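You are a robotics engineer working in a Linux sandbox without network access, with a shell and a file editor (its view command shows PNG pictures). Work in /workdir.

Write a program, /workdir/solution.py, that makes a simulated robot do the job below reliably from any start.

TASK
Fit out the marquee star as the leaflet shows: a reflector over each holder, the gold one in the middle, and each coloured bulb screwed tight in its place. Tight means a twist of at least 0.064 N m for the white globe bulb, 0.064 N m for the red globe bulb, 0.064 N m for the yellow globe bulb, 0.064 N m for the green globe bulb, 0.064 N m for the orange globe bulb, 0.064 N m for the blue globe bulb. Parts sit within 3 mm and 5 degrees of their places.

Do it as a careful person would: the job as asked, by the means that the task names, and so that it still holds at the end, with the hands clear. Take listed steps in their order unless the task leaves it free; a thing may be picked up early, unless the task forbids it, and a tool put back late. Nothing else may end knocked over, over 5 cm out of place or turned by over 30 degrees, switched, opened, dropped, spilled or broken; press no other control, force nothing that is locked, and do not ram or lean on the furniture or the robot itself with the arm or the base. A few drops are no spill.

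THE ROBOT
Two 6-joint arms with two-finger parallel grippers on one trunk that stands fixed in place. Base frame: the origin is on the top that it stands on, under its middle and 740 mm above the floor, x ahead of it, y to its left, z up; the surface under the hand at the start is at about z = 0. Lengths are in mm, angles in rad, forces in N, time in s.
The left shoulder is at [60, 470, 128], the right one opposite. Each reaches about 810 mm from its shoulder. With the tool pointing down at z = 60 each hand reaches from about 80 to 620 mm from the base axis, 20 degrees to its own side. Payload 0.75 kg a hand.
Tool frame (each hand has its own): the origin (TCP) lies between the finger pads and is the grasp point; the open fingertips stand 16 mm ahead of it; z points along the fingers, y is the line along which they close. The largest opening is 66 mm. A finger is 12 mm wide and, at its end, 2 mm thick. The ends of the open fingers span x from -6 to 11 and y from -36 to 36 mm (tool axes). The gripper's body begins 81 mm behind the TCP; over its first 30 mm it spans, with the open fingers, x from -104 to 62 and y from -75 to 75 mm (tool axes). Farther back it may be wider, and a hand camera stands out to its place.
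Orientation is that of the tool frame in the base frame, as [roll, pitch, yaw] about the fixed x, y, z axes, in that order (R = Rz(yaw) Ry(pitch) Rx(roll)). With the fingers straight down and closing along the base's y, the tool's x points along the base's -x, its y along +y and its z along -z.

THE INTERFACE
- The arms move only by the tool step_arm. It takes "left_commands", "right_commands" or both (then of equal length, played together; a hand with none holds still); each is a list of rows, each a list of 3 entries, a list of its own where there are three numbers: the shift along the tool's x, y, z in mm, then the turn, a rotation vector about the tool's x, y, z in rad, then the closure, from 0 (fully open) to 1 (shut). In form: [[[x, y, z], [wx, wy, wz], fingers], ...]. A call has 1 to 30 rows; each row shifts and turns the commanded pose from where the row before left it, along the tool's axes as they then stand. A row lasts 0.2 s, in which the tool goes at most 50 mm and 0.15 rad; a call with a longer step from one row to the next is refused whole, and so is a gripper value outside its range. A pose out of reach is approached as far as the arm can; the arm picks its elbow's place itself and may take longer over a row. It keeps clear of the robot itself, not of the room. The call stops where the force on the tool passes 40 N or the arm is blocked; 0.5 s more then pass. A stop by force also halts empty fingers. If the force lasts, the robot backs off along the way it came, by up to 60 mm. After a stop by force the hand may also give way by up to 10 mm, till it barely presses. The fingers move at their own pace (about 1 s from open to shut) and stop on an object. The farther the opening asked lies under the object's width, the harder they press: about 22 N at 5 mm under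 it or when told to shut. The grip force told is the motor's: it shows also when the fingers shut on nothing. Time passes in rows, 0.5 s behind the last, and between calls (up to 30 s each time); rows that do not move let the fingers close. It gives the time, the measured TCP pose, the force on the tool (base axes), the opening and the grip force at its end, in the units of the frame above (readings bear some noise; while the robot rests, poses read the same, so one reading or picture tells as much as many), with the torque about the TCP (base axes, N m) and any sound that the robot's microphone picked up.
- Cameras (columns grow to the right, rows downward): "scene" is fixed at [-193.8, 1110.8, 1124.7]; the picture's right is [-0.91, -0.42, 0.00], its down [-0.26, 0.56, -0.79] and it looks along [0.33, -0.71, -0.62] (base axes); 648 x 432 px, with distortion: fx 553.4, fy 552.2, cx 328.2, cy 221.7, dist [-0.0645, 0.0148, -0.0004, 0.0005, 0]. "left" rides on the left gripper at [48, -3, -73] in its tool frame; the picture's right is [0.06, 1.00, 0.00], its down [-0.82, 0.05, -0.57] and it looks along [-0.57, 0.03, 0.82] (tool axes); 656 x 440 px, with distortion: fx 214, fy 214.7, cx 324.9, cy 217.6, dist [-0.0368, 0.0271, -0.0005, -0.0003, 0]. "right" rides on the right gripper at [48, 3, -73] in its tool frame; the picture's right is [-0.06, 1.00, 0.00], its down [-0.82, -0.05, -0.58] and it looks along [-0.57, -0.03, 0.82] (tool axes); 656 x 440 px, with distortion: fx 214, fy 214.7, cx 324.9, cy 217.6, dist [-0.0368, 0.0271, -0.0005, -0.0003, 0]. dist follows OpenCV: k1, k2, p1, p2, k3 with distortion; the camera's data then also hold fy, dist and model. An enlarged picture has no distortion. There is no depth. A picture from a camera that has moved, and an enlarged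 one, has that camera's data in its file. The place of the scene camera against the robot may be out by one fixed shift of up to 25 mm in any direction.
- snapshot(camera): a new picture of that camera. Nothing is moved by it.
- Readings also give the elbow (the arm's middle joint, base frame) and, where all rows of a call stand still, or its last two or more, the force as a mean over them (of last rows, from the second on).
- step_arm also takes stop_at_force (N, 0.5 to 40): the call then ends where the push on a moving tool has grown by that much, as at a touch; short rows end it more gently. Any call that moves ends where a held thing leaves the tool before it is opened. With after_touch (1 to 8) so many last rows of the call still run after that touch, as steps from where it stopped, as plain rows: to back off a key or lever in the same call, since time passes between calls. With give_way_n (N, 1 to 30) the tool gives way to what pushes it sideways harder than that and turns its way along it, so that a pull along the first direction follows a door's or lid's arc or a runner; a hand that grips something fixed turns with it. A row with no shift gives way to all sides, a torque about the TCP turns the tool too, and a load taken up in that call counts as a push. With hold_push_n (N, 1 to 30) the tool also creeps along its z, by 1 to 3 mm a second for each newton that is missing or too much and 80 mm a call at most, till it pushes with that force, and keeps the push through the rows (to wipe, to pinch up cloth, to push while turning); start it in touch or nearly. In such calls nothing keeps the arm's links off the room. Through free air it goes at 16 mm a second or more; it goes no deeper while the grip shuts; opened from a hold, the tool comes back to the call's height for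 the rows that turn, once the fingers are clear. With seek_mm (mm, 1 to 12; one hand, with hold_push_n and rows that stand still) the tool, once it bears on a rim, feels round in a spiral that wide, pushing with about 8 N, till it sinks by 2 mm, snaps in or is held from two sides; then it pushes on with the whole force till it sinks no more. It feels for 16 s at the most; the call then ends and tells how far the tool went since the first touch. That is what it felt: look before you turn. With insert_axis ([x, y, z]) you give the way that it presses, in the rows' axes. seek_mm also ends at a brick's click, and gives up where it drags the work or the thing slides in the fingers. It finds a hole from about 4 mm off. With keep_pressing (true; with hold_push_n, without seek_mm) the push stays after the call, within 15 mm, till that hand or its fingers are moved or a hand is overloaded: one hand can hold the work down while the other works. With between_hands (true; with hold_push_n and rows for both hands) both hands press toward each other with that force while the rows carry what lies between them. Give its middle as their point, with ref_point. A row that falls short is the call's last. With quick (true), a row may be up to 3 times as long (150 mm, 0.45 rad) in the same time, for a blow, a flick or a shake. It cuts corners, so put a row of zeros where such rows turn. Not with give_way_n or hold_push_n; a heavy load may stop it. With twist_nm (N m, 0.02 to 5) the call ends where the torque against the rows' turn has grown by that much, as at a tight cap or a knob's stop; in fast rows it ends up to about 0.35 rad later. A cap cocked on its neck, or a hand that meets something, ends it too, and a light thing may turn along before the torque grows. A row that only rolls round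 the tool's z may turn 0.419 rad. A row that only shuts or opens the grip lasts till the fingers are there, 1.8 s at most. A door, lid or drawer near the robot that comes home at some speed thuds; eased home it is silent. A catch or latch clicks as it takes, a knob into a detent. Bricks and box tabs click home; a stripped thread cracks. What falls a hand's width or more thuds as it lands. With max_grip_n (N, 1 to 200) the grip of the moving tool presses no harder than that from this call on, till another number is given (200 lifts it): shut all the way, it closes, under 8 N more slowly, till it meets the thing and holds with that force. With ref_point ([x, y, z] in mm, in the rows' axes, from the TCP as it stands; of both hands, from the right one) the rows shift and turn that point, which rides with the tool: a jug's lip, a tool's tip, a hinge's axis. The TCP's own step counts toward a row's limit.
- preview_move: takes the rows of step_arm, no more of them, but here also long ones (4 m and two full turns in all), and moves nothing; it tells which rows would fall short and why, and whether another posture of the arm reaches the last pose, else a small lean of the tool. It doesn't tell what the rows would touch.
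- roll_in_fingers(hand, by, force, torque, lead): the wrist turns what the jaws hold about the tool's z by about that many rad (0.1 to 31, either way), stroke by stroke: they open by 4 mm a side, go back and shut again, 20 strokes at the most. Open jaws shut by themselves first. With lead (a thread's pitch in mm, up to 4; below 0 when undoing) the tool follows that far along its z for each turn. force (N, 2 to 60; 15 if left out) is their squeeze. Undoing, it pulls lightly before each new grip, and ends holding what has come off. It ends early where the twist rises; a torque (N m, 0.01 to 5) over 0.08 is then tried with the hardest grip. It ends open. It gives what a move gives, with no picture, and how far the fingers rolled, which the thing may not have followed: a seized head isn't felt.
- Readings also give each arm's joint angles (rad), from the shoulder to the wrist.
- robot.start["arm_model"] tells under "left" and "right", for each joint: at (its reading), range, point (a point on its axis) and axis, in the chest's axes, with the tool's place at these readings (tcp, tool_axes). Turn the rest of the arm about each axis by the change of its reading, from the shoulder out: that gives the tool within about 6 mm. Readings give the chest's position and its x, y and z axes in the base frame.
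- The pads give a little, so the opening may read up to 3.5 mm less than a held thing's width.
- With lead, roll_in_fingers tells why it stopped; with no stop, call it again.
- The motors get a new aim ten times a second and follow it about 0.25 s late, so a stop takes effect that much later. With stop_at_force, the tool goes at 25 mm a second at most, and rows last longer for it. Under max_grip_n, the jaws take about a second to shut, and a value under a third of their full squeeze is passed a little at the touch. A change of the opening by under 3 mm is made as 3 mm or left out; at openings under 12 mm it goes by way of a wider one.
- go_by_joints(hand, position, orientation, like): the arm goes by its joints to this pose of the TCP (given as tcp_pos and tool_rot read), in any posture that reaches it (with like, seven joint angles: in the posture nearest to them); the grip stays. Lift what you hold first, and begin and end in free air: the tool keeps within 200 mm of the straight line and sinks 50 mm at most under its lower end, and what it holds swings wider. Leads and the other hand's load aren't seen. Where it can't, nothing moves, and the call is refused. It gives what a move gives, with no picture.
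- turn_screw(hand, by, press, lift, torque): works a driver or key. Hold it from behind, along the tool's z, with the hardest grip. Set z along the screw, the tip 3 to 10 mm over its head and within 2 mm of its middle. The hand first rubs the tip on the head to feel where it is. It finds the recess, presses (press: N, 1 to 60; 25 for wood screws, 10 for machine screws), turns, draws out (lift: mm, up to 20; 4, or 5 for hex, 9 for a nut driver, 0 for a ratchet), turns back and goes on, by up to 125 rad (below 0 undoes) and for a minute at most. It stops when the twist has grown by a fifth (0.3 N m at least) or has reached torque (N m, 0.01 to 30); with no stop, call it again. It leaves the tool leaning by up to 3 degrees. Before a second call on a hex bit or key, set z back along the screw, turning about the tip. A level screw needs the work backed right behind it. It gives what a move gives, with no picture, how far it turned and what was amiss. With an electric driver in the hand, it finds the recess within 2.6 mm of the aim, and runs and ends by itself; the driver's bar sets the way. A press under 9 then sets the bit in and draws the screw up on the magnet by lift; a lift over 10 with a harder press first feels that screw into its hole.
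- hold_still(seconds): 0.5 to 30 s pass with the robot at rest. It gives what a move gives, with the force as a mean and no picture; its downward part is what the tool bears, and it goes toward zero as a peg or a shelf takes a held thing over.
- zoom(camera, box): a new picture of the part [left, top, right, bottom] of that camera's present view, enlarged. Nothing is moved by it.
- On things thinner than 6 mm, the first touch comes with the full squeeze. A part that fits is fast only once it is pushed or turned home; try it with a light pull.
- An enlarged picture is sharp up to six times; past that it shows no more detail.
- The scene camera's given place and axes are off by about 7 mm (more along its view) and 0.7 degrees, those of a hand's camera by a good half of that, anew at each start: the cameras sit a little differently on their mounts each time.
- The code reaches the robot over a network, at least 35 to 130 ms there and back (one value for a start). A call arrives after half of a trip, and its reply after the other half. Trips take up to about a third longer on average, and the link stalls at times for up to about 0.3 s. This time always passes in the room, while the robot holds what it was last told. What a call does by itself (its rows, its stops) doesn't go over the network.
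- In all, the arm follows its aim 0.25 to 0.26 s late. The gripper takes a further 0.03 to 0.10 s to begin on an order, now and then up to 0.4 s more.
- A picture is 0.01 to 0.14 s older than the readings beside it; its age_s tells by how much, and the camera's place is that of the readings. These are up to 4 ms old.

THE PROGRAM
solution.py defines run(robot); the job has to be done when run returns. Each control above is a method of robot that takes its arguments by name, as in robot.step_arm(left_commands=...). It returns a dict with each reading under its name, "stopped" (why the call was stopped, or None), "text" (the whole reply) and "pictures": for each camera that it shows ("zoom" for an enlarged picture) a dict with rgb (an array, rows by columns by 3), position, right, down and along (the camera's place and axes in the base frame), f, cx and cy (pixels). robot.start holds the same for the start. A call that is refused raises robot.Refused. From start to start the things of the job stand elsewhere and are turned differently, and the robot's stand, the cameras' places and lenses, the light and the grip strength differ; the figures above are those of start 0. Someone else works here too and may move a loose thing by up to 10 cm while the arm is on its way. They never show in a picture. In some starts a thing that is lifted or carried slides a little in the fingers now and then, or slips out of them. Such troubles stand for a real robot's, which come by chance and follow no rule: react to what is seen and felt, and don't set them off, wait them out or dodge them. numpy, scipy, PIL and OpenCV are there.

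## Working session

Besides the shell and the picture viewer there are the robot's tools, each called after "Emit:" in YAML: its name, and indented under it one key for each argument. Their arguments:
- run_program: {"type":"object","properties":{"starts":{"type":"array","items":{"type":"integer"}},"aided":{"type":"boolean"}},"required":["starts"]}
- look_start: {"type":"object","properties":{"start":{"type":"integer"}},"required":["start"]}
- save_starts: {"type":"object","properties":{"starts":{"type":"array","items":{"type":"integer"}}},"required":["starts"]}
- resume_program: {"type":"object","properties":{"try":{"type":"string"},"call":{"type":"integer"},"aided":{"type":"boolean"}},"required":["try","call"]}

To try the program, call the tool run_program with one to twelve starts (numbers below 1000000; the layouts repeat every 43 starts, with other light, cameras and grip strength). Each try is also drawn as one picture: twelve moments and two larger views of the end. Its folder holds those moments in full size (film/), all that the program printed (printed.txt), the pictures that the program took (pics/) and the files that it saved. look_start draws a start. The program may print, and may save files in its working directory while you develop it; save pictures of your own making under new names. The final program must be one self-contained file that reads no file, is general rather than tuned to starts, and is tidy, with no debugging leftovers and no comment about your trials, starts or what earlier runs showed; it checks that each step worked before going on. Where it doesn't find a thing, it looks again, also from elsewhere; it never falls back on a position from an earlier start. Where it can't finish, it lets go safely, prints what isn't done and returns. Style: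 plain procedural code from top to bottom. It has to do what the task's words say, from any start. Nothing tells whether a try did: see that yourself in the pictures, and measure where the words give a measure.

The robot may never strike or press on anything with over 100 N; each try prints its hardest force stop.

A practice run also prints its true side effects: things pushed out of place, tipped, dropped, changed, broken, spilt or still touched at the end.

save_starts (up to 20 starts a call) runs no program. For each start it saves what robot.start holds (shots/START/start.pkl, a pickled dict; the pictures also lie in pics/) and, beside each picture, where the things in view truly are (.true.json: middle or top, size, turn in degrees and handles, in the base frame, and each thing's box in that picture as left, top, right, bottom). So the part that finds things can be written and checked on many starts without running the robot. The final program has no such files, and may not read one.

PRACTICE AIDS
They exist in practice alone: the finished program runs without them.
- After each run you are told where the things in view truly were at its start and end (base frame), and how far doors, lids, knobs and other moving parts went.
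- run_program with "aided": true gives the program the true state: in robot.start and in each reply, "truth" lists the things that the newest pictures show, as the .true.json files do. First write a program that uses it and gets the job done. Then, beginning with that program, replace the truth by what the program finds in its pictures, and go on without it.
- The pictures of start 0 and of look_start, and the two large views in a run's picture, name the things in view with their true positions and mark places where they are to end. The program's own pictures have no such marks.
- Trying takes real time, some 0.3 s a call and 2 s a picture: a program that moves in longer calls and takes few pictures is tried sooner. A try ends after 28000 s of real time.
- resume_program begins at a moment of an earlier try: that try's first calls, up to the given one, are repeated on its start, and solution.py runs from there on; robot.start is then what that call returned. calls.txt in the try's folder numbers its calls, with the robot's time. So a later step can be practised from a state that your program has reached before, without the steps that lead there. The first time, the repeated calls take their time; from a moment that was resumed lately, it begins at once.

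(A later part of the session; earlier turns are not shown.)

```bash
cd /workdir; cat src/g_bulbs.py src/h_main.py
```

```text
# ---------------------------------------------------------------- the bulbs

def bulb_grip(angle, side):
    """The fingers take a bulb by its globe, its cap that far from their direction and that far round from the camera."""
    return frame([1.5, 0, 3]) @ swing(Z, -heading(side * DEG) * np.sin(angle * DEG) - Z * np.cos(angle * DEG))


# With the first grips the camera sees the cap go into a holder; the others only serve to lay a bulb down better.
FITTING_GRIPS = [(abs(angle - 34) / 40 + abs(side) / 50, bulb_grip(angle, side))
                 for side in (0, 25, -25) for angle in (34, 39, 28, 43)]
TURNING_GRIPS = [(abs(angle - 75) / 100 + abs(side) / 150, bulb_grip(angle, side))
                 for side in (0, 22, -22, 42, -42, 180, 158, -158, 138, -138) for angle in (75, 60, 90, 105, 45, 120, 135, 150)]
LYING_TILT = 64 * DEG
# The wrist's angles at the start and the end of a screwing stroke.
STROKE_START, STROKE_END = -2.8, 2.8
# Twists (N m), with the wrist's friction in them: where the cap begins to seat, when it is tight, and at the thread's end.
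TWIST_RISING, TWIST_TIGHT, TWIST_AT_END = 0.055, 0.1, 0.17


def view_globe(robot, hand, bulb, pose):
    """An enlarged picture of a bulb from this pose; takes over where its globe is."""
    place = bulb['pose'][:3, 3]
    travel(robot, hand, pose)
    pictures = look(robot, hand, place, 55)
    centre = search_globe(pictures, bulb['colour'], place)
    kp('globe', pictures, bulb['colour'], place, centre)  # DEV
    if centre is None:
        forget(bulb)
        sought_in_vain.append((bulb['colour'], place))
    require(centre is not None, 'the bulb is no longer where it was')
    bulb['pose'] = frame(centre - place) @ bulb['pose']
    return pictures[1], centre


def note_standing(bulb, centre):
    """Notes and tells whether a bulb, with its globe at this centre, stands in its holder."""
    holder = COLOURS.index(bulb['colour'])
    offset = offset_from(holder, frame(centre))
    say('globe on', offset)  # DEV
    standing = norm(offset[:2]) < 4.5 and BULB_HOME - 2.8 < offset[2] < CAP_END + 0.5
    bulb.update(pose=frame(centre), seat=frame(HOLDERS[holder] + Z * offset[2]) if standing else None)
    return standing


def examine_bulb(robot, bulb):
    """Finds how a bulb stands or lies, from above and from beside it."""
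    hand = nearest_hand(bulb['pose'][:3, 3])
    use(robot, hand)
    pose = viewpoint(hand, bulb['pose'][:3, 3], 70)
    require(pose is not None, 'a bulb is out of sight')
    views = [view_globe(robot, hand, bulb, pose)]
    centre = views[0][1]
    if note_standing(bulb, centre) or norm(carry(placed(BOARD), RACK_HOLES + Z * COLLAR_END) - centre).min() < 7:
        return
    axes, out = axes_between((48 if centre[2] < 40 else 8) * DEG, np.pi), outward(hand, centre)
    bulb['pose'] = search_axis(*zip(*views), bulb['colour'], axes)[0]
    across = (np.arctan2(*bulb['pose'][1::-1, 2]) - out) % np.pi - np.pi / 2
    for facing in (across, across - np.copysign(1.2, across), across - np.copysign(2.4, across)):
        pose = viewpoint(hand, bulb['pose'][:3, 3], 55, out + facing, 20 * DEG)
        if pose is None:
            continue
        views.append(view_globe(robot, hand, bulb, pose))
        bulb['pose'], score = search_axis(*zip(*views), bulb['colour'], axes)
        say('lies', bulb['pose'][:3, 3], 'tilt %.0f way %.0f' % (tilt_of(bulb['pose']) / DEG, np.arctan2(*bulb['pose'][1::-1, 2]) / DEG), 'score %.0f' % score)  # DEV
        if score > 32:
            return


def plan_turning(hand, bulb):
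    """The tool pose that lays the held bulb down best for a grip that fits it; one let go nearly level stays so."""
    hanging = angle_between(bulb['grip'][:3, 2], -Z)
    tilts = np.unique(np.clip(LYING_TILT + np.array([3, 20, 40, 70]) * DEG, hanging - 45 * DEG, hanging + 45 * DEG))
    best = (np.inf, None)
    for number, place in enumerate(free_places(bulb)):
        for way in np.arange(0, 360, 15) * DEG:
            for tilt in tilts:
                pose = frame(place + Z * max(GLOBE, CAP_END * np.cos(tilt) + 4), Z * way) @ turn(Y, tilt)
                cost = number / 10 + 3 * (tilt - tilts[0])
                if tilt > LYING_TILT + 11 * DEG:
                    cost += 2.5
                elif cost < best[0]:
                    lying = pose @ turn(Y, LYING_TILT - tilt)
                    cost += min(2.5, *(more + holding(hand, grip, lying, OPENING['bulb'], [bulb], least=10)[0]
                                       for more, grip in FITTING_GRIPS[:2]))
                if cost < best[0]:
                    more, tool = holding(hand, bulb['grip'], pose, RELEASE['bulb'], [bulb])
                    best = min(best, (cost + more, tool), key=lambda entry: entry[0])
        if best[0] < 1.4 + number / 3:
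            break
    say('turning cost %.2f' % best[0], number)  # DEV
    return best[1]


def is_fitting(bulb):
    """Whether the held bulb lies so in the fingers that the camera can guide its cap."""
    cap = -bulb['grip'][:3, 2]
    return bulb['stem_shows'] and cap[0] > 0.3 and cap[2] > 0.64


def set_in(robot, hand, holder):
    """Lowers the held bulb's cap into a holder and stands it upright; tells whether it is in."""
    bulb = arms[hand]['held']
    require(is_fitting(bulb), 'the bulb has turned in the fingers')
    line_up(robot, hand, holder, CAP_END)
    for tries_left in (2, 1, 0):
        sink(robot, hand, tool_over(hand, holder, BULB_SET_IN - 2.5), carry(bulb['grip'], -Z * CAP_END))
        doubt_star(0.3)
        measure_held(robot, hand)
        globe, tip = offset_from(holder, bulb['pose']), offset_from(holder, bulb['pose'] @ frame(-Z * CAP_END))
        say('set in: globe', globe, 'tip', tip)  # DEV
        if norm(tip[:2]) > 2.5 or tilt_of(bulb['pose']) > 9 * DEG:
            return False
        if globe[2] < BULB_SET_IN + 1.3:
            if norm(globe[:2]) < 1.7 or not tries_left:
                return True
            steer(robot, hand, tool_over(hand, holder, globe[2]), bulb['grip'][:3, 3], 0.9)
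    return False


def insert_bulb(robot, bulb, holder):
    """Takes a bulb to its holder and leaves it standing there, laying it down first if its grip does not serve."""
    for _ in range(4):
        examine_bulb(robot, bulb)
        if bulb['seat'] is not None:
            return
        hand = pick_up(robot, bulb, holder_pose(holder, BULB_SET_IN), FITTING_GRIPS, TURNING_GRIPS)
        if is_fitting(bulb) and carry_to(robot, hand, holder, CAP_END):
            break
        put_down(robot, hand, plan_turning(hand, bulb))
    else:
        raise RuntimeError('the bulb could not be taken by a grip that fits it')
    for _ in range(4):
        if set_in(robot, hand, holder):
            break
        lift_again(robot, hand)
    else:
        raise RuntimeError('the cap did not go into its holder')
    let_go(robot, hand)
    bulb['seat'] = frame(HOLDERS[holder] + Z * BULB_SET_IN)


def roll(robot, hand, angle, **options):
    """Turns the tool about its own axis; returns why it was stopped, or None."""
    arm = arms[hand]
    count = int(abs(angle) / 0.4) + 1
    rows = [[[0, 0, 0], [0, 0, angle / count], arm['closure']]] * count
    stopped = note(robot.step_arm(**{hand + '_commands': rows}, **options))['stopped']
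    arm['aim'] = arm['aim'] + np.eye(6)[5] * angle
    if stopped:
        forget_aim(hand)
    return stopped


def twist_on(hand):
    """The torque that works against screwing in."""
    reply = arms[hand]['reply']
    return -read_pose(reply, hand)[:3, 2] @ reply[hand + '_torque']


def screwing_pose(hand, centre, wrist):
    """The tool upright round a globe, with its last joint at this angle."""
    pose = tool_pose(centre + Z * 2, outward(hand, centre))
    return pose @ turn(Z, wrist - readings_for(hand, pose)[5])


def above_globe(hand, centre, wrist):
    """A pose over a globe, leaning a little so that the arm reaches it."""
    lean = swing(-Z, heading(outward(hand, centre)) * 0.15 - Z)
    return frame(centre + Z * 42) @ lean @ frame(-centre) @ screwing_pose(hand, centre, wrist)


def globe_height(robot, hand, bulb, holder):
    """How high the globe of a bulb that stands in a holder is over the holder's top."""
    picture = look(robot, hand, bulb['pose'][:3, 3], 32)[1]
    centre = find_globe(picture, bulb['colour'], bulb['pose'][:3, 3])
    kp('on', [picture], bulb['colour'], centre)  # DEV
    bulb['seat'] = None
    require(centre is not None and note_standing(bulb, centre), 'the bulb does not stand in its holder')
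    return offset_from(holder, bulb['pose'])[2]


def tighten(robot, hand):
    """Turns on in small steps, so that the fingers never slip and drag the star; tells whether the bulb got tight."""
    twists = [TWIST_RISING]
    while arms[hand]['q'][5] < STROKE_END - 0.2 and len(twists) < 90:
        roll(robot, hand, 0.25 if max(twists[-2:]) < TWIST_RISING else 0.04)
        readings = [twist_on(hand)]
        while np.mean(readings) > TWIST_RISING and len(readings) < 3:
            note(robot.hold_still(seconds=0.5))
            readings.append(twist_on(hand))
        twists.append(np.mean(readings))
        if twists[-1] > TWIST_AT_END or (len(twists) > 13 and np.percentile(twists[-13:], 25) > TWIST_TIGHT):
            say('twist %.2f' % twists[-1], 'at %.2f' % arms[hand]['q'][5], np.array(twists[-12:]))  # DEV
            return True
    say('not tight', np.array(twists[-12:]))  # DEV
    return False


def stroke(robot, hand, holder, height):
    """Grips the globe, turns it on and lets go; tells whether it got tight. A cap that binds early is turned back."""
    arm, tight = arms[hand], False
    goal = screwing_pose(hand, holder_pose(holder, height)[:3, 3], arm['q'][5])
    settle(robot, hand, goal, Z * 2, 1.0)
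    rep(hand, 'settled', goal, Z * 2)  # DEV
    set_grip(robot, hand, 0, max_grip_n=14)
    require(grips_it(hand, 'bulb'), 'the fingers did not close on the bulb')
    sink(robot, hand, raised(true_pose(hand), -2.5), Z * 2)
    if height < BULB_HOME + 2.8:
        tight = tighten(robot, hand)
    elif roll(robot, hand, STROKE_END - arm['q'][5], twist_nm=0.75 * TWIST_AT_END):
        roll(robot, hand, max(STROKE_START - arm['q'][5], -2.0))
    rep(hand, 'stroke')  # DEV
    set_grip(robot, hand, RELEASE['bulb'])
    doubt_star(0.7)
    return tight


def screw_in(robot, bulb, holder):
    """Screws a bulb home stroke by stroke, until the twist has risen and the globe is all the way down."""
    centre = holder_pose(holder, BULB_SET_IN)[:3, 3]
    hand = max(HANDS, key=lambda hand: readings_for(hand, screwing_pose(hand, centre, 0))[2])
    use(robot, hand)
    set_grip(robot, hand, RELEASE['bulb'])
    travel(robot, hand, above_globe(hand, centre, STROKE_START))
    height = globe_height(robot, hand, bulb, holder)
    slide(robot, hand, screwing_pose(hand, holder_pose(holder, height + 2)[:3, 3], STROKE_START))
    for _ in range(10):
        height = globe_height(robot, hand, bulb, holder)
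        if stroke(robot, hand, holder, height) and globe_height(robot, hand, bulb, holder) < BULB_HOME + 2:
            bulb['tight'] = True
            break
        roll(robot, hand, STROKE_START - arms[hand]['q'][5])
    slide(robot, hand, above_globe(hand, bulb['pose'][:3, 3], arms[hand]['q'][5]))
    require(bulb.get('tight'), 'the bulb did not get tight')


def bulb_in(holder):
    return next((bulb for bulb in parts('bulb', COLOURS[holder]) if bulb['seat'] is not None), None)


def is_tight(holder):
    return bulb_in(holder) is not None and bulb_in(holder).get('tight', False)


def fit_bulb(robot, holder):
    if bulb_in(holder) is None:
        bulb = loose_parts(robot, 'bulb', COLOURS[holder])[0]
        covered = any(norm(offset_from(holder, other['pose'])) < 55 for other in parts('bulb'))
        if not covered and not inspect_holder(robot, holder):
            forget(reflector_on(holder))
            raise RuntimeError('the reflector has left its holder')
        insert_bulb(robot, bulb, holder)
    screw_in(robot, bulb_in(holder), holder)


# ---------------------------------------------------------------- the job

ROUNDS, MOST_SETBACKS = 5, 10


def free_hand(robot, hand):
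    """After a trouble: lays down what the hand still holds, or opens it, and takes it up."""
    arm = arms[hand]
    thing = arm['held']
    if thing is not None:
        set_grip(robot, hand, 0)
        if grips_it(hand, thing['kind']):
            slide(robot, hand, raised(true_pose(hand), 20))
            plan = plan_laying_flat if thing['kind'] == 'reflector' else plan_turning
            put_down(robot, hand, plan(hand, thing))
            return
        forget(thing)
        arm['held'] = None
        set_grip(robot, hand, OPENING[thing['kind']])
    elif arm['closure'] > 0.5:
        set_grip(robot, hand, RELEASE['bulb'])
    height = true_pose(hand)[2, 3]
    if height < 125:
        slide(robot, hand, raised(true_pose(hand), min(130 - height, 50)))


def attempt(robot, step, *arguments):
    """Runs a step; after a trouble it frees the hands. Tells whether the step went through."""
    try:
        say('===', step.__name__, *arguments)  # DEV
        step(robot, *arguments)
        return True
    except (RuntimeError, robot.Refused) as trouble:
        print('%s: %s' % (step.__name__, trouble))  # FINAL
        say('TROUBLE', step.__name__, trouble)  # DEV
    for hand in HANDS:
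        for _ in range(3):
            try:
                free_hand(robot, hand)
                break
            except (RuntimeError, robot.Refused) as trouble:
                print('free_hand: %s' % trouble)  # FINAL
                say('TROUBLE free_hand', trouble)  # DEV
    return False


def bulb_order(holder):
    """The middle bulb first, while there is room round it; then those that stand highest."""
    return holder > 0, -max([bulb['pose'][2, 3] for bulb in parts('bulb', COLOURS[holder])], default=0)


def work(robot, step, holder, is_done):
    """Tries a step twice at most; after many knocks and misses nothing more is tried."""
    for _ in range(2):
        if not is_done(holder) and len(setbacks) < MOST_SETBACKS:
            attempt(robot, step, holder)
            checkpoint('%d' % len(_LOG))  # DEV


def run(robot):
    wake_arms(robot)
    if attempt(robot, get_bearings) or attempt(robot, get_bearings):
        for round_ in range(ROUNDS):
            for holder in (0, 5, 1, 4, 2, 3):
                work(robot, fit_reflector, holder, has_reflector)
            if round_ >= 2 or all(map(has_reflector, range(len(HOLDERS)))):
                for holder in sorted(range(len(HOLDERS)), key=bulb_order):
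                    work(robot, fit_bulb, holder, lambda holder: is_tight(holder) or not has_reflector(holder))
    for hand in HANDS:
        attempt(robot, park, hand)
    for holder, colour in enumerate(COLOURS):
        if not has_reflector(holder):
            print('Not done: the reflector for the %s bulb.' % colour)
        if not is_tight(holder):
            print('Not done: the %s bulb.' % colour)
```

```bash
cd /workdir; cat src/e_search.py src/d_paths.py
```

```text
# ---------------------------------------------------------------- looking round

SIDE = {'left': 1, 'right': -1}
# High places from which a hand looks across the table: x, y toward its own side, and its turn toward the other side.
LOOKOUTS = [(280, 230, 20), (340, 130, 55), (340, 50, 90), (260, 30, 60), (420, 60, 110), (300, -20, 75),
            (380, 200, 0), (220, 120, 40)]
PARKING = (270, 345, 30)
# Places of the board from above which all the parts show, and further ones for a part that has gone astray.
STATIONS = [(-175, 360), (0, 360), (175, 360), (-150, -300), (0, -300), (150, -300), (150, -510), (0, -510), (-150, -510)]
MORE_STATIONS = [(-190, 240), (-60, 240), (100, 260), (60, 110), (-80, 110), (-190, 60), (-190, -100), (-60, -90),
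                 (70, -100), (90, -200), (-90, -200), (-200, -260), (-80, -410), (80, -410), (210, -400)]
# The colours and places of bulbs that a closer look did not find.
sought_in_vain = []


def lookout(hand, x, y, turned):
    position = np.array([x, y * SIDE[hand], 225])
    yaw = outward(hand, position)
    return tool_pose(position, yaw, 8 * DEG) @ turn(Z, yaw + SIDE[hand] * turned * DEG)


def park(robot, hand):
    """Takes a hand up and to its own side."""
    travel(robot, hand, lookout(hand, *PARKING))


def use(robot, hand):
    """Gets the other hand out of this one's way."""
    require(arms[hand]['held'] is None, 'the hand is not free')
    other = other_hand(hand)
    if SIDE[other] * true_pose(other)[1, 3] < 250 or true_pose(other)[2, 3] < 150:
        park(robot, other)


def find_star(robot, hand):
    """Looks across the table until the camera's mount and the star are found; returns the pictures."""
    pictures, mounted = [], False
    for place in LOOKOUTS:
        drive(robot, hand, [readings_for(hand, lookout(hand, *place))])
        pictures.append(snap(robot, hand))
        mounted = mounted or (len(pictures) >= 3 and calibrate_mount(hand, pictures))
        if mounted and catch_star(pictures[-1]) and (hand == 'right' or find_hanger(pictures[-1])):
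            park(robot, hand)
            return pictures
    raise RuntimeError('the star was not found')


def get_bearings(robot):
    """Finds where each camera sits, and from the star how far each arm's readings are out."""
    forget_bearings()
    for hand in HANDS:
        drive(robot, hand, [readings_for(hand, lookout(hand, *PARKING))])
    pictures = find_star(robot, 'left') + find_star(robot, 'right')
    for picture in pictures[::-1] + pictures:
        picture['pose'] = camera_pose(picture)
        belief.update(fit_landmarks(picture, belief['mean'], 0.1, (9, 4))[0])
    say('bearings', belief['mean'][STAR], belief['mean'][BOARD], belief['mean'][[0, 25]] / DEG)  # DEV


def table_grid(cell, height):
    """Points of the table round the board."""
    x, y = np.mgrid[-300:300:cell, -600:520:cell]
    return carry(placed(BOARD), np.dstack([x, y, np.full(x.shape, height)]))


def steepness(picture, points):
    """A weight for how squarely from above a picture sees each point."""
    sight = picture['pose'][:3, 3] - points
    return (sight[..., 2] / norm(sight)) ** 4


def parts(kind, colour=None):
    return [thing for thing in things if thing['kind'] == kind and colour in (None, thing['colour'])]


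def forget(thing):
    things[:] = [other for other in things if other is not thing]


def ring_places(picture):
    """Places where edges run round in rings of a reflector's size, the clearest first."""
    cell = 1.5
    ground = table_grid(cell, 22.0)
    ground[star_distance(carry(inverse(placed(STAR)), ground)) < 5, 2] = FACE_Z + BOWL_DEPTH
    rows, columns = np.mgrid[-18:19, -18:19] * cell
    radius, doubled = np.hypot(rows, columns), 2 * np.arctan2(rows, columns)
    ring = ((radius > 7) & (radius < 27)) / np.maximum(radius, 1)
    ring = np.float32(ring / ring.sum())
    pixels = project(picture, ground)
    seen = in_view(without_things(picture, things), pixels)
    edges = grain(sample(picture['rgb'], pixels), seen, 0.8)
    score = cv2.filter2D(edges[..., 0], -1, ring * np.cos(doubled)) + cv2.filter2D(edges[..., 1], -1, ring * np.sin(doubled))
    peaks = (score == ndimage.maximum_filter(score, 21)) & (score > 0.13) & (steepness(picture, ground) > 0.1)
    say('rings', np.sort(score[peaks])[::-1])  # DEV
    return ground[peaks][np.argsort(-score[peaks])]


def metal_of(picture, pose):
    """A gold reflector shows far less blue, against its red, than a silver one that mirrors the wood."""
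    pixels = project(picture, carry(pose, np.vstack([RING * 23.7, RING * 20 - Z * 8.5, RING * 16 - Z * 10.5])))
    red, _, blue = sample(picture['rgb'], pixels)[in_view(picture, pixels)].T + 3
    return 'gold' if np.percentile(blue / red, 10) < 0.29 else 'silver'


def is_vacant(point):
    return all(norm(thing['pose'][:3, 3] - point) > 22 for thing in things)


def spot_reflectors(robot, picture):
    """Adds the loose reflectors that the picture just taken shows, each checked in an enlarged one."""
    for place in ring_places(picture)[:10]:
        if len(parts('reflector')) < len(HOLDERS) and is_vacant(place):
            close_up = enlarge(robot, picture, place, 45)
            pose, share = search_reflector(close_up, place, 16)
            kp('ring', [picture, close_up], place, pose, share); say('ring', close_up['call'], place, pose[:3, 3], 'tilt %.0f share %.2f' % (tilt_of(pose) / DEG, share))  # DEV
            if share > 0.65 and is_vacant(pose[:3, 3]):
                things.append({'kind': 'reflector', 'colour': metal_of(close_up, pose), 'pose': pose, 'seat': None})
                say('spotted', things[-1]['colour'])  # DEV


def spot_globe(pictures, colour):
    """The place that looks most like a globe of that colour in all pictures; None if there is none."""
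    centres = np.vstack([table_grid(4.0, height).reshape(-1, 3) for height in (20.0, 31.0, 43.0, 55.0, 68.0, 81.0)])
    pixels = [project(picture, centres) for picture in pictures]
    tinted = np.any([has_tint(sample(picture['rgb'], at), colour) & in_view(picture, at)
                     for picture, at in zip(pictures, pixels)], 0)
    centres = centres[tinted & (scene_distance(centres, things) > 12)]
    if not len(centres):
        return None
    likeness = np.array([globe_likeness(picture, colour, centres) for picture in pictures])
    weights = np.array([steepness(picture, centres) for picture in pictures]) * np.isfinite(likeness)
    score = np.nansum(likeness * weights, 0) / (weights.sum(0) + 0.05)
    misses = sum(norm(centres - place) < 30 for which, place in sought_in_vain if which == colour)
    say('spotted', colour, centres[score.argmax()], '%.2f' % score.max())  # DEV
    return centres[np.where(score > 0.3, score - 0.3 * misses, -np.inf).argmax()] if score.max() > 0.3 else None


def survey(robot, stations):
    """Looks straight down on these places of the board, each hand on its side, and takes stock of the loose parts."""
    pictures = []
    things[:] = [thing for thing in things if thing['seat'] is not None]
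    for hand in HANDS:
        use(robot, hand)
        for x, y in stations:
            if (y > 0) == (hand == 'left'):
                pose = viewpoint(hand, carry(placed(BOARD), [x, y, 20]), 170, -SIDE[hand] * np.pi / 2)
                if pose is not None:
                    travel(robot, hand, pose)
                    pictures += look(robot, hand)
                    spot_reflectors(robot, pictures[-1])
    for colour in COLOURS:
        centre = None if parts('bulb', colour) else spot_globe(pictures, colour)
        if centre is not None:
            things.append({'kind': 'bulb', 'colour': colour, 'pose': frame(centre), 'seat': None})


def loose_parts(robot, kind, colour):
    """The loose parts of that kind and colour; if none is known, the table is searched."""
    for stations in ([], STATIONS, STATIONS + MORE_STATIONS):
        if stations:
            survey(robot, stations)
        found = [thing for thing in parts(kind, colour) if thing['seat'] is None]
        if found:
            return found
    raise RuntimeError('no %s %s was found' % (colour, kind))


# ---------------------------------------------------------------- keeping clear

def box_points(low, high, spacing=16):
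    axes = [np.linspace(a, b, int((b - a) / spacing) + 2) for a, b in zip(low, high)]
    points = np.stack(np.meshgrid(*axes), -1).reshape(-1, 3)
    return points[((points == low) | (points == high)).sum(1) >= 2]


# The gripper in the tool frame: its rail, its camera and the box opposite; and one finger, with y from its pad.
GRIPPER_BODY = np.vstack([box_points([-25, -75, -111], [25, 75, -72]), box_points([25, -12, -110], [62, 12, -68]),
                          box_points([-104, -25, -135], [-25, 25, -81])])
FINGER_BODY = np.array([[-2, 0, 16], [9, 0, 17], [-2, 3, 16], [9, 3, 16], [-8, 2, 2], [12, 2, 2], [-5, 9, 2], [11, 9, 2],
                        [-12, 3, -11], [17, 3, -11], [-8, 15, -11], [14, 15, -11], [-21, 5, -35], [25, 5, -35],
                        [-12, 26, -35], [15, 26, -35], [-22, 36, -58], [22, 36, -58]], float)


def arm_balls(hand, q):
    """Centres and radii of balls that cover the elbow, the forearm and the wrist."""
    shoulder, elbow, wrist, tool = links(hand, q)
    centres = [carry(shoulder, [-70, 0, 294]), np.linspace(elbow[:3, 3], wrist[:3, 3], 6),
               np.linspace(wrist[:3, 3], carry(tool, -Z * 125), 3)]
    return np.vstack(centres), 40.0


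def gripper_points(width):
    finger = FINGER_BODY + Y * width / 2
    return np.vstack([GRIPPER_BODY, finger, finger * [1, -1, 1]])


def box_distance(points, middle, half):
    outside = np.abs(points - middle) - half
    return norm(np.maximum(outside, 0)) + np.minimum(outside.max(-1), 0)


def upright_distance(sideways, above):
    return np.hypot(np.maximum(sideways, 0), np.maximum(above, 0)) + np.minimum(np.maximum(sideways, above), 0)


def star_distance(points):
    """Sideways distance from the star's body, for points in its frame."""
    angle = np.abs((np.arctan2(points[..., 1], points[..., 0]) + 36 * DEG) % (72 * DEG) - 36 * DEG)
    folded = heading(angle) * norm(points[..., :2])[..., None] - STAR_CORNERS[0]
    side = STAR_CORNERS[1] - STAR_CORNERS[0]
    beside = folded - side * np.clip(folded @ side / (side @ side), 0, 1)[..., None]
    return norm(beside) * np.sign(beside @ np.cross(side, Z)) - 5


def thing_distance(thing, points):
    """How far points are from a part; the hand comes from above, so the room under a globe counts as solid."""
    local = carry(inverse(thing['pose']), points)
    radius, height = norm(local[..., :2]), local[..., 2]
    if thing['kind'] == 'bulb':
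        from_globe = norm(np.maximum(points - thing['pose'][:3, 3], [-np.inf, -np.inf, 0])) - GLOBE
        return np.minimum(from_globe, upright_distance(radius - 8, np.abs(height + 25) - 10.5))
    return upright_distance(radius - RIM_OUTER, np.abs(height + BOWL_DEPTH / 2) - BOWL_DEPTH / 2)


def scene_distance(points, ignore=()):
    """How far points are from the table and all on it; the leaflet and the room round the board count as solid."""
    on_board, on_star = carry(inverse(placed(BOARD)), points), carry(inverse(placed(STAR)), points)
    height, beside_star = points[..., 2], star_distance(on_star)
    distances = [height, box_distance(on_board, 0, MAT_HALF + [6, 6, MAT_Z]),
                 upright_distance(beside_star, height - FACE_Z),
                 upright_distance(np.abs(beside_star + 2.5) - 2.5, height - RIM_Z),
                 upright_distance(norm((on_star[..., None, :] - HOLDERS)[..., :2]).min(-1) - HOLDER_RADIUS,
                                  height - HOLDER_Z),
                 upright_distance(norm((on_star - HANGER)[..., :2]) - 18, height - 32),
                 upright_distance(np.abs(on_board[..., 1]) - 250, 0.94 * (175 - on_board[..., 0]) + 0.34 * height),
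                 upright_distance(430 - on_board[..., 1], height - 95),
                 on_board[..., 1] + 600, norm(points[..., :2]) - 70]
    distances += [upright_distance(norm((points - shoulder)[..., :2]) - radius, height - top)
                  for shoulder in SHOULDER.values() for radius, top in ((108, 25), (55, 170))]
    distances += [box_distance(on_board, rack, RACK_HALF + Z * RACK_Z) for rack in RACKS]
    distances += [thing_distance(thing, points) for thing in things if not any(thing is other for other in ignore)]
    return np.min(distances, 0)


def foot_gap(hand, q, width):
    """How much nearer to the arm's own foot the robot would let the wrist and the fingers go."""
    points = carry(links(hand, q)[3], [[-17, 0, -167], [0, width / 2 + 7, -36], [0, -width / 2 - 7, -36]])
    return (box_distance(points, SHOULDER[hand] * [1, 1, 0], np.array([40, 30, 63])) - [159, 97, 97]).min()


def clearance(hand, q, width, ignore=(), load=None):
    """The least gap that the arm, and the load that it holds, leave at this posture; the fingertips need less."""
    tool = true_pose(hand, q)
    points = gripper_points(width)
    credit = np.interp(points[:, 2], [-35, 2, 16], [0, 4, 7])
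    if load is not None:
        points = np.vstack([points] + [carry(load['grip'], cloud[::3]) for cloud in body_of(load)])
    points = carry(tool, points)
    centres, radius = arm_balls(hand, q)
    other = other_hand(hand)
    others = np.vstack([arm_balls(other, arms[other]['q'])[0], carry(true_pose(other), gripper_points(OPEN)[::4])])
    gaps = scene_distance(np.vstack([points, centres]), (*ignore, load))
    gaps[:len(credit)] += credit
    gaps[len(points):] -= radius
    between = norm(np.vstack([points[::3], centres])[:, None] - others).min() - 2 * radius
    return min(gaps.min(), between, foot_gap(hand, q, width))


def travel(robot, hand, pose, margin=15):
    """Goes to a pose through free air, over what is in the way."""
    arm = arms[hand]
    if arm['adrift']:
        anchor(robot, hand)
    start, goal = arm['q'], readings_for(hand, pose)

    def gap(q):
        return clearance(hand, q, arm['width'], load=arm['held'])

    needed = min(margin, gap(start) - 1, gap(goal) - 1)
    ways = []
    for rise in (0, 0.08, 0.16, 0.26, 0.38):
        lift = np.array([0, -rise, 0, 0, 0, 0])
        way = [start + lift, goal + lift, goal] if rise else [goal]
        least = min(gap(q) for a, b in zip([start] + way, way) for q in pieces(hand, a, b, 25))
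        ways.append((least, way))
        if least >= needed:
            break
    drive(robot, hand, max(ways, key=lambda entry: entry[0])[1])
    if np.abs(goal - arm['q']).max() > 0.03:
        say('arrived off', (goal - arm['q']) * 1e3)  # DEV
        anchor(robot, hand)
        drive(robot, hand, [goal])


def choose_pose(hand, candidates, width, ignore=(), least=8, room=0.05):
    """Of (cost, pose) pairs, the cheapest that leaves the least gap and joint room; the pose is None if there is none."""
    rated = []
    for cost, pose in candidates:
        q = readings_for(hand, pose)
        if joint_room(q) > room:
            cost += sum(np.exp(-(np.abs(q - there).sum() / 0.6) ** 2) for which, there in setbacks if which == hand)
            rated.append((cost + 3 * max(0.4 - joint_room(q), 0) + 0.03 * np.abs(q - arms[hand]['q']).sum(), q, pose))
    best = (np.inf, None)
    for cost, q, pose in sorted(rated, key=lambda entry: entry[0]):
        if cost >= best[0]:
            break
        gap = clearance(hand, q, width, ignore)
        cost += 0.12 * max(max(least, 8) + 6 - gap, 0)
        if gap > least and cost < best[0]:
            best = (cost, pose)
    return best


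def outward(hand, point):
    return np.arctan2(*(point - SHOULDER[hand])[1::-1])


def viewpoint(hand, point, distance, facing=None, dip=0.0):
    """A pose from which the camera, facing that way and dipped by so much, sees a point ahead of the fingers."""
    out = outward(hand, point)
    facing = out if facing is None else facing
    return choose_pose(hand, [
        (abs(lean) * 2 + abs(roll) + extra / 40,
         tool_pose(point, out, lean) @ frame(rotvec=Z * (out - facing + roll)) @ turn(Y, -dip) @ frame(-Z * (distance + extra)))
        for lean in np.array([0, 10, -10, 20, 30, 45]) * DEG for roll in (0, 0.6, -0.6, 1.2, -1.2)
        for extra in (0, 30, 60)], OPEN, least=14)[1]


def look(robot, hand, point=None, radius=45):
    """Takes a picture, and an enlarged one of a point; corrects the estimate by them."""
    pictures = [snap(robot, hand)]
    held = arms[hand]['held']
    if held is not None:
        held['pose'] = true_pose(hand) @ held['grip']
    kl(pictures[0])  # DEV
    counts = locate(pictures[0])
    say('look', hand, pictures[0].get('call'), counts.ravel())  # DEV
    for thing in things:
        if thing['seat'] is not None:
            thing['pose'] = placed(STAR) @ thing['seat']
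    if held is not None:
        held['pose'] = true_pose(hand) @ held['grip']
    if point is not None:
        pictures.append(enlarge(robot, pictures[0], point, radius))
    return pictures
```

```bash
cd /workdir; cat src/a_geometry.py
```

```text
import cv2
import numpy as np
from scipy import ndimage
from scipy.spatial.transform import Rotation

HANDS = ('left', 'right')
X, Y, Z = np.eye(3)
DEG = np.pi / 180
FIFTH = 72 * DEG


def require(condition, trouble):
    if not condition:
        raise RuntimeError(trouble)


# ---------------------------------------------------------------- geometry

def frame(position=(0, 0, 0), rotvec=(0, 0, 0)):
    pose = np.eye(4)
    pose[:3, :3] = cv2.Rodrigues(np.array(rotvec, float))[0]
    pose[:3, 3] = position
    return pose


def turn(axis, angle):
    return frame(rotvec=axis * angle)


def inverse(pose):
    return np.linalg.inv(pose)


def carry(pose, points):
    return np.asarray(points) @ pose[:3, :3].T + pose[:3, 3]


def rotvec_of(pose):
    return Rotation.from_matrix(pose[:3, :3]).as_rotvec()


def norm(vectors):
    return np.linalg.norm(vectors, axis=-1)


def unit(vectors):
    return vectors / (norm(vectors)[..., None] + 1e-12)


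def heading(angle):
    return np.stack([np.cos(angle), np.sin(angle), np.zeros_like(angle)], -1)


def angle_between(a, b):
    return np.arccos(np.clip(unit(a) @ unit(b), -1, 1))


def tilt_of(pose):
    return angle_between(pose[:3, 2], Z)


def raised(pose, height):
    return frame(Z * height) @ pose


def swing(a, b):
    """The shortest turn that takes direction a to direction b."""
    return turn(unit(np.cross(a, b)), angle_between(a, b))


def tool_pose(position, yaw=0.0, lean=0.0):
    """Fingers down; with lean > 0 they point toward the heading yaw and the camera dips."""
    return frame(position, Z * yaw) @ turn(Y, np.pi - lean)


def lines(starts, ends, count, margin=0.06):
    share = np.linspace(margin, 1 - margin, count)[:, None]
    return starts[:, None] * (1 - share) + ends[:, None] * share


# ---------------------------------------------------------------- the arms

SHOULDER = {'left': np.array([60, 470, 127.8]), 'right': np.array([60, -470, 127.8])}
UPPER_ARM, FOREARM, HAND_LENGTH = 305.87, 300.0, 199.8
OPEN = 66.0
LOWEST = np.array([-2.6, -1.3, 0.4, -2.2, 0.25, -2.97])
HIGHEST = np.array([2.6, 1.35, 2.75, 2.2, 2.12, 2.97])

# The joints are soft: how far an aim has to lead its joint against friction, how far the joint
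# sags per N m of load, and by how much its resting place scatters (rad).
STICTION = np.array([2.5, 19.0, 7.5, 1.2, 3.2, 3.0]) * 1e-3
SAG = np.array([2.95, 1.6, 14.0, 7.0]) * 1e-3
SCATTER = np.array([1.3, 2.5, 3.0, 1.8, 2.2, 2.2]) * 1e-3

# One estimate holds all that the pictures correct. Per arm: joint offsets, droop under gravity,
# base shift, tool shift and turn, and joint slack, which holds only near the present posture.
# Then x, y and yaw of the star and of the board.
OFFSET, DROOP, BASE, TOOL, SLACK = slice(0, 6), slice(6, 10), slice(10, 13), slice(13, 19), slice(19, 25)
ARM = {'left': slice(0, 25), 'right': slice(25, 50)}
STAR, BOARD = slice(50, 53), slice(53, 56)
SLACK_SPREAD = np.array([0.12, 0.12, 0.15, 0.3, 0.3, 0.3]) * DEG
ARM_SPREAD = np.r_[np.full(6, 2.5 * DEG), np.array([0.4, 0.5, 1.0, 1.0]) * DEG, np.full(3, 1.5),
                   np.full(3, 1.0), np.full(3, 0.4 * DEG), SLACK_SPREAD]

belief = {}
arms = {}
# The hands and postures at which a move was stopped or a grasp missed.
setbacks = []


def other_hand(hand):
    return HANDS[hand == 'left']


def links(hand, q):
    """Frames of the shoulder, the elbow, the wrist and the tool."""
    shoulder = frame(SHOULDER[hand], Z * q[0]) @ turn(Y, q[1])
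    elbow = shoulder @ frame(Z * UPPER_ARM, Y * q[2])
    wrist = elbow @ frame(Z * FOREARM, Z * q[3]) @ turn(Y, q[4])
    return shoulder, elbow, wrist, wrist @ frame(Z * HAND_LENGTH, Z * q[5])


def joints_of(hand, pose):
    wrist = pose[:3, 3] - HAND_LENGTH * pose[:3, 2] - SHOULDER[hand]
    bend = np.arccos(np.clip((wrist @ wrist - UPPER_ARM ** 2 - FOREARM ** 2) / (2 * UPPER_ARM * FOREARM), -1, 1))
    yaw = np.arctan2(wrist[1], wrist[0])
    pitch = (np.arctan2(np.hypot(wrist[0], wrist[1]), wrist[2])
             - np.arctan2(FOREARM * np.sin(bend), UPPER_ARM + FOREARM * np.cos(bend)))
    rest = (turn(Z, yaw) @ turn(Y, pitch + bend))[:3, :3].T @ pose[:3, :3]
    return np.array([yaw, pitch, bend, np.arctan2(rest[1, 2], rest[0, 2]), np.arccos(np.clip(rest[2, 2], -1, 1)),
                     np.arctan2(rest[2, 1], -rest[2, 0])])


def gravity_torques(hand, q):
    """Rough load (N m) on the shoulder, elbow, forearm roll and wrist pitch."""
    shoulder, elbow, wrist, tool = links(hand, q)
    weights = np.array([carry(shoulder, Z * 150), carry(elbow, Z * 150), carry(tool, [-10, 0, -120])])
    joints = ((shoulder, 1, 0), (elbow, 1, 1), (elbow, 2, 2), (wrist, 1, 2))
    return np.array([0.009 * np.cross(link[:3, axis], Z) @ (weights[first:] - link[:3, 3]).sum(0)
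                     for link, axis, first in joints])


def joint_errors(errors, torques):
    total = errors[OFFSET] + errors[SLACK]
    total[1:5] += errors[DROOP] * torques
    return total


def true_pose(hand, q=None, state=None, torques=None):
    """Where the tool really is at the joint readings q."""
    q = arms[hand]['q'] if q is None else q
    errors = (belief['mean'] if state is None else state)[ARM[hand]]
    torques = gravity_torques(hand, q) if torques is None else torques
    tool = links(hand, q + joint_errors(errors, torques))[3]
    return frame(errors[BASE]) @ tool @ frame(*errors[TOOL].reshape(2, 3))


def readings_for(hand, pose):
    """The joint readings at which the tool really is at this pose."""
    errors = belief['mean'][ARM[hand]]
    q = joints_of(hand, frame(-errors[BASE]) @ pose @ inverse(frame(*errors[TOOL].reshape(2, 3))))
    return q - joint_errors(errors, gravity_torques(hand, q - errors[OFFSET]))


def joint_room(q):
    """How far a posture is from the limits and the singular postures; negative beyond them."""
    wrist_radius = UPPER_ARM * np.sin(q[1]) + FOREARM * np.sin(q[1] + q[2])
    return min(np.minimum(q - LOWEST, HIGHEST - q).min(), (wrist_radius - 80) / 200)


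def read_pose(reply, hand):
    return frame(reply[hand + '_tcp_pos'], Rotation.from_euler('xyz', reply[hand + '_tool_rot']).as_rotvec())


def note(reply):
    """Takes over the readings of a reply. What is known of the slack fades as an arm travels."""
    for hand in HANDS:
        arm = arms[hand]
        q = joints_of(hand, read_pose(reply, hand))
        kept = np.exp(-np.abs(q - arm.get('q', q)) @ [2, 2, 2, 1, 1, 0.5])
        fade = np.ones(len(belief['mean']))
        fade[ARM[hand]][SLACK] = kept
        fresh = np.zeros(len(fade))
        fresh[ARM[hand]][SLACK] = (1 - kept ** 2) * SLACK_SPREAD ** 2
        belief['mean'] = belief['mean'] * fade
        belief['cov'] = belief['cov'] * np.outer(fade, fade) + np.diag(fresh)
        arm.update(q=q, reply=reply, width=reply[hand + '_grip_width'])
    return reply


def sag_at(hand, q):
    return arms[hand]['drag'][:, 0] - np.r_[0, SAG * gravity_torques(hand, q), 0]


def friction_scale(hand, q):
    """The shoulder's friction grows with its load."""
    return np.r_[1, 0.47 + 0.076 * abs(gravity_torques(hand, q)[0]), 1, 1, 1, 1]


def forget_aim(hand):
    """After a call that moved the aim by itself, the aim is taken to be where the arm is."""
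    arm = arms[hand]
    arm['drag'][:, 0] = 0
    arm['aim'] = arm['q'] + sag_at(hand, arm['q'])
    arm['drag_cov'][:, 0, 0] += STICTION ** 2
    arm['adrift'] = True


def anchor(robot, hand):
    """Sets the arm's aim to a known pose; only in free air."""
    arm = arms[hand]
    forget_aim(hand)
    pose = links(hand, arm['aim'])[3]
    try:
        note(robot.go_by_joints(hand=hand, position=pose[:3, 3].tolist(), like=list(arm['reply'][hand + '_joint angles']),
                                orientation=Rotation.from_matrix(pose[:3, :3]).as_euler('xyz').tolist()))
        arm['adrift'] = False
    except robot.Refused as refusal:
        print('anchor: %s' % refusal)


def pieces(hand, a, b, step):
    """The way between two postures, cut so that no piece shifts or turns the tool by too much."""
    postures = np.linspace(a, b, 5)
    poses = [links(hand, q)[3] for q in postures]
    moves = [inverse(p) @ r for p, r in zip(poses, poses[1:])]
    count = max(max(norm(m[:3, 3]) / step, norm(rotvec_of(m)) * 320 / step) for m in moves) * 4
    return np.linspace(a, b, int(count) + 2)[1:]


def send(robot, hand, aims):
    """Sends joint aims as rows."""
    arm = arms[hand]
    aims = [q for a, b in zip([arm['aim']] + aims, aims) for q in pieces(hand, a, b, 45)]
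    poses = [links(hand, q)[3] for q in [arm['aim']] + aims]
    moves = [inverse(a) @ b for a, b in zip(poses, poses[1:])]
    rows = [[move[:3, 3].tolist(), rotvec_of(move).tolist(), arm['closure']] for move in moves]
    for first in range(0, len(rows), 30):
        stopped = note(robot.step_arm(**{hand + '_commands': rows[first:first + 30]}))['stopped']
        if stopped:
            forget_aim(hand)
            setbacks.append((hand, aims[-1]))
        require(not stopped, stopped)
        arm['aim'] = aims[first:first + 30][-1]


def drive(robot, hand, postures, step=35):
    """Takes the joints through these readings, each aim leading its joint by what sag and friction take."""
    arm = arms[hand]
    q, aims = arm['q'], []
    scale = friction_scale(hand, q)
    sense = np.clip((arm['aim'] - q - sag_at(hand, q)) / arm['drag'][:, 1] / scale, -1, 1)
    for posture in postures:
        for goal in pieces(hand, q, posture, step):
            sense, scale = np.clip(sense + (goal - q) * 1500, -1, 1), friction_scale(hand, goal)
            aims.append(goal + sag_at(hand, goal) + sense * scale * arm['drag'][:, 1])
            q = goal
    distance = np.abs(q - arm['q']).sum()
    send(robot, hand, aims)
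    if np.abs(q - arm['q']).max() > 0.1:
        forget_aim(hand)
    else:
        learn_drag(arm, sense, scale, q - arm['q'], distance)


def learn_drag(arm, sense, scale, shortfall, distance):
    """A small Kalman filter per joint for its remaining sag and its friction."""
    for j in range(6):
        cov = arm['drag_cov'][j]
        cov += np.diag([2.0 * min(distance + 0.15, 1.0), 0.03]) * SCATTER[j] ** 2
        if abs(sense[j]) > 0.99:
            seen = np.array([1, sense[j] * scale[j]])
            gain = cov @ seen / (seen @ cov @ seen + SCATTER[j] ** 2)
            arm['drag'][j] += gain * shortfall[j]
            arm['drag'][j, 1] = np.clip(arm['drag'][j, 1], 0.6 * STICTION[j], 1.5 * STICTION[j])
            cov -= np.outer(gain, seen @ cov)


def slide(robot, hand, goal):
    """Moves the tool in a straight line."""
    start = true_pose(hand)
    move = inverse(start) @ goal
    count = int(max(norm(move[:3, 3]) / 12, norm(rotvec_of(move)) / 0.1)) + 1
    poses = [start @ frame(move[:3, 3] * s, rotvec_of(move) * s) for s in np.arange(1, count + 1) / count]
    drive(robot, hand, [readings_for(hand, pose) for pose in poses])


def miss(hand, goal, point=(0, 0, 0)):
    return carry(goal, point) - carry(true_pose(hand), point)


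def final_steps(hand, goal, point):
    """The turns of the shoulder and of the wrist that take a point of the tool to its goal, and what each shifts."""
    q, here = arms[hand]['q'], carry(true_pose(hand), point)
    joints = np.eye(6)[[1, 3, 4]]
    slopes = np.array([(carry(true_pose(hand, q + 1e-3 * joint), point) - here) * 1e3 for joint in joints])
    amounts = np.linalg.solve(slopes.T, carry(goal, point) - here)
    return amounts[0] * joints[0], amounts[1:] @ joints[1:], amounts[1:] @ slopes[1:]


def steer(robot, hand, goal, point, within):
    """Nudges the wrist until the shoulder alone will take a point to its goal; the joints give in small jerks."""
    for _ in range(10):
        _, wrist, shift = final_steps(hand, goal, point)
        if norm(shift) < within:
            return True
        wrist[np.abs(wrist) < 0.4 * np.abs(wrist).max()] = 0
        send(robot, hand, [arms[hand]['aim'] + wrist * 0.8])
    return False


def aim_to_sink(hand):
    """The present aim, with the shoulder's at the edge where it gives way downward."""
    arm = arms[hand]
    aim = arm['aim'].copy()
    edge = arm['q'] + sag_at(hand, arm['q']) + friction_scale(hand, arm['q']) * arm['drag'][:, 1]
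    aim[1] = np.clip(aim[1], edge[1] - 0.003, edge[1] + 0.008)
    return aim


def sink(robot, hand, goal, point):
    """Turns the shoulder alone, so that a point of the tool comes down to the height of its goal."""
    send(robot, hand, [aim_to_sink(hand) + final_steps(hand, goal, point)[0]])


def settle(robot, hand, goal, point, within):
    """Corrects the place of a point that rides with the tool, as far as the soft joints allow."""
    for _ in range(4):
        error = miss(hand, goal, point)
        if norm(error[:2]) > 5 or error[2] > 2.5:
            slide(robot, hand, goal)
        elif error[2] < -2.5:
            sink(robot, hand, goal, point)
        elif steer(robot, hand, frame(-Z * error[2]) @ goal, point, within) and abs(miss(hand, goal, point)[2]) < 3.5:
            break
    require(norm(miss(hand, goal, point)) < 7, 'the hand did not get to its place')


def set_grip(robot, hand, width, **options):
    arms[hand]['closure'] = float(np.clip(1 - width / OPEN, 0, 1))
    note(robot.step_arm(**{hand + '_commands': [[[0, 0, 0], [0, 0, 0], arms[hand]['closure']]]}, **options))
    return arms[hand]['width']


def forget_bearings():
    belief['mean'] = np.zeros(56)
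    belief['cov'] = np.diag(np.r_[ARM_SPREAD, ARM_SPREAD, [500, 500, 1] * 2] ** 2)


def wake_arms(robot):
    forget_bearings()
    for hand in HANDS:
        side = 1 if hand == 'right' else -1
        lens = Rotation.from_euler('xyz', [-35.12, 0, 90 + 3.4 * side], degrees=True).as_rotvec()
        arms[hand] = {'closure': 0.0, 'held': None, 'mount': frame([48, 3 * side, -73], lens),
                      'drag': np.stack([np.zeros(6), STICTION], 1),
                      'drag_cov': np.array([np.eye(2) * 0.02 * s ** 2 for s in STICTION])}
    note(robot.start)
    for hand in HANDS:
        anchor(robot, hand)
        arms[hand]['drag_cov'][:, 0, 0] = SCATTER ** 2
```

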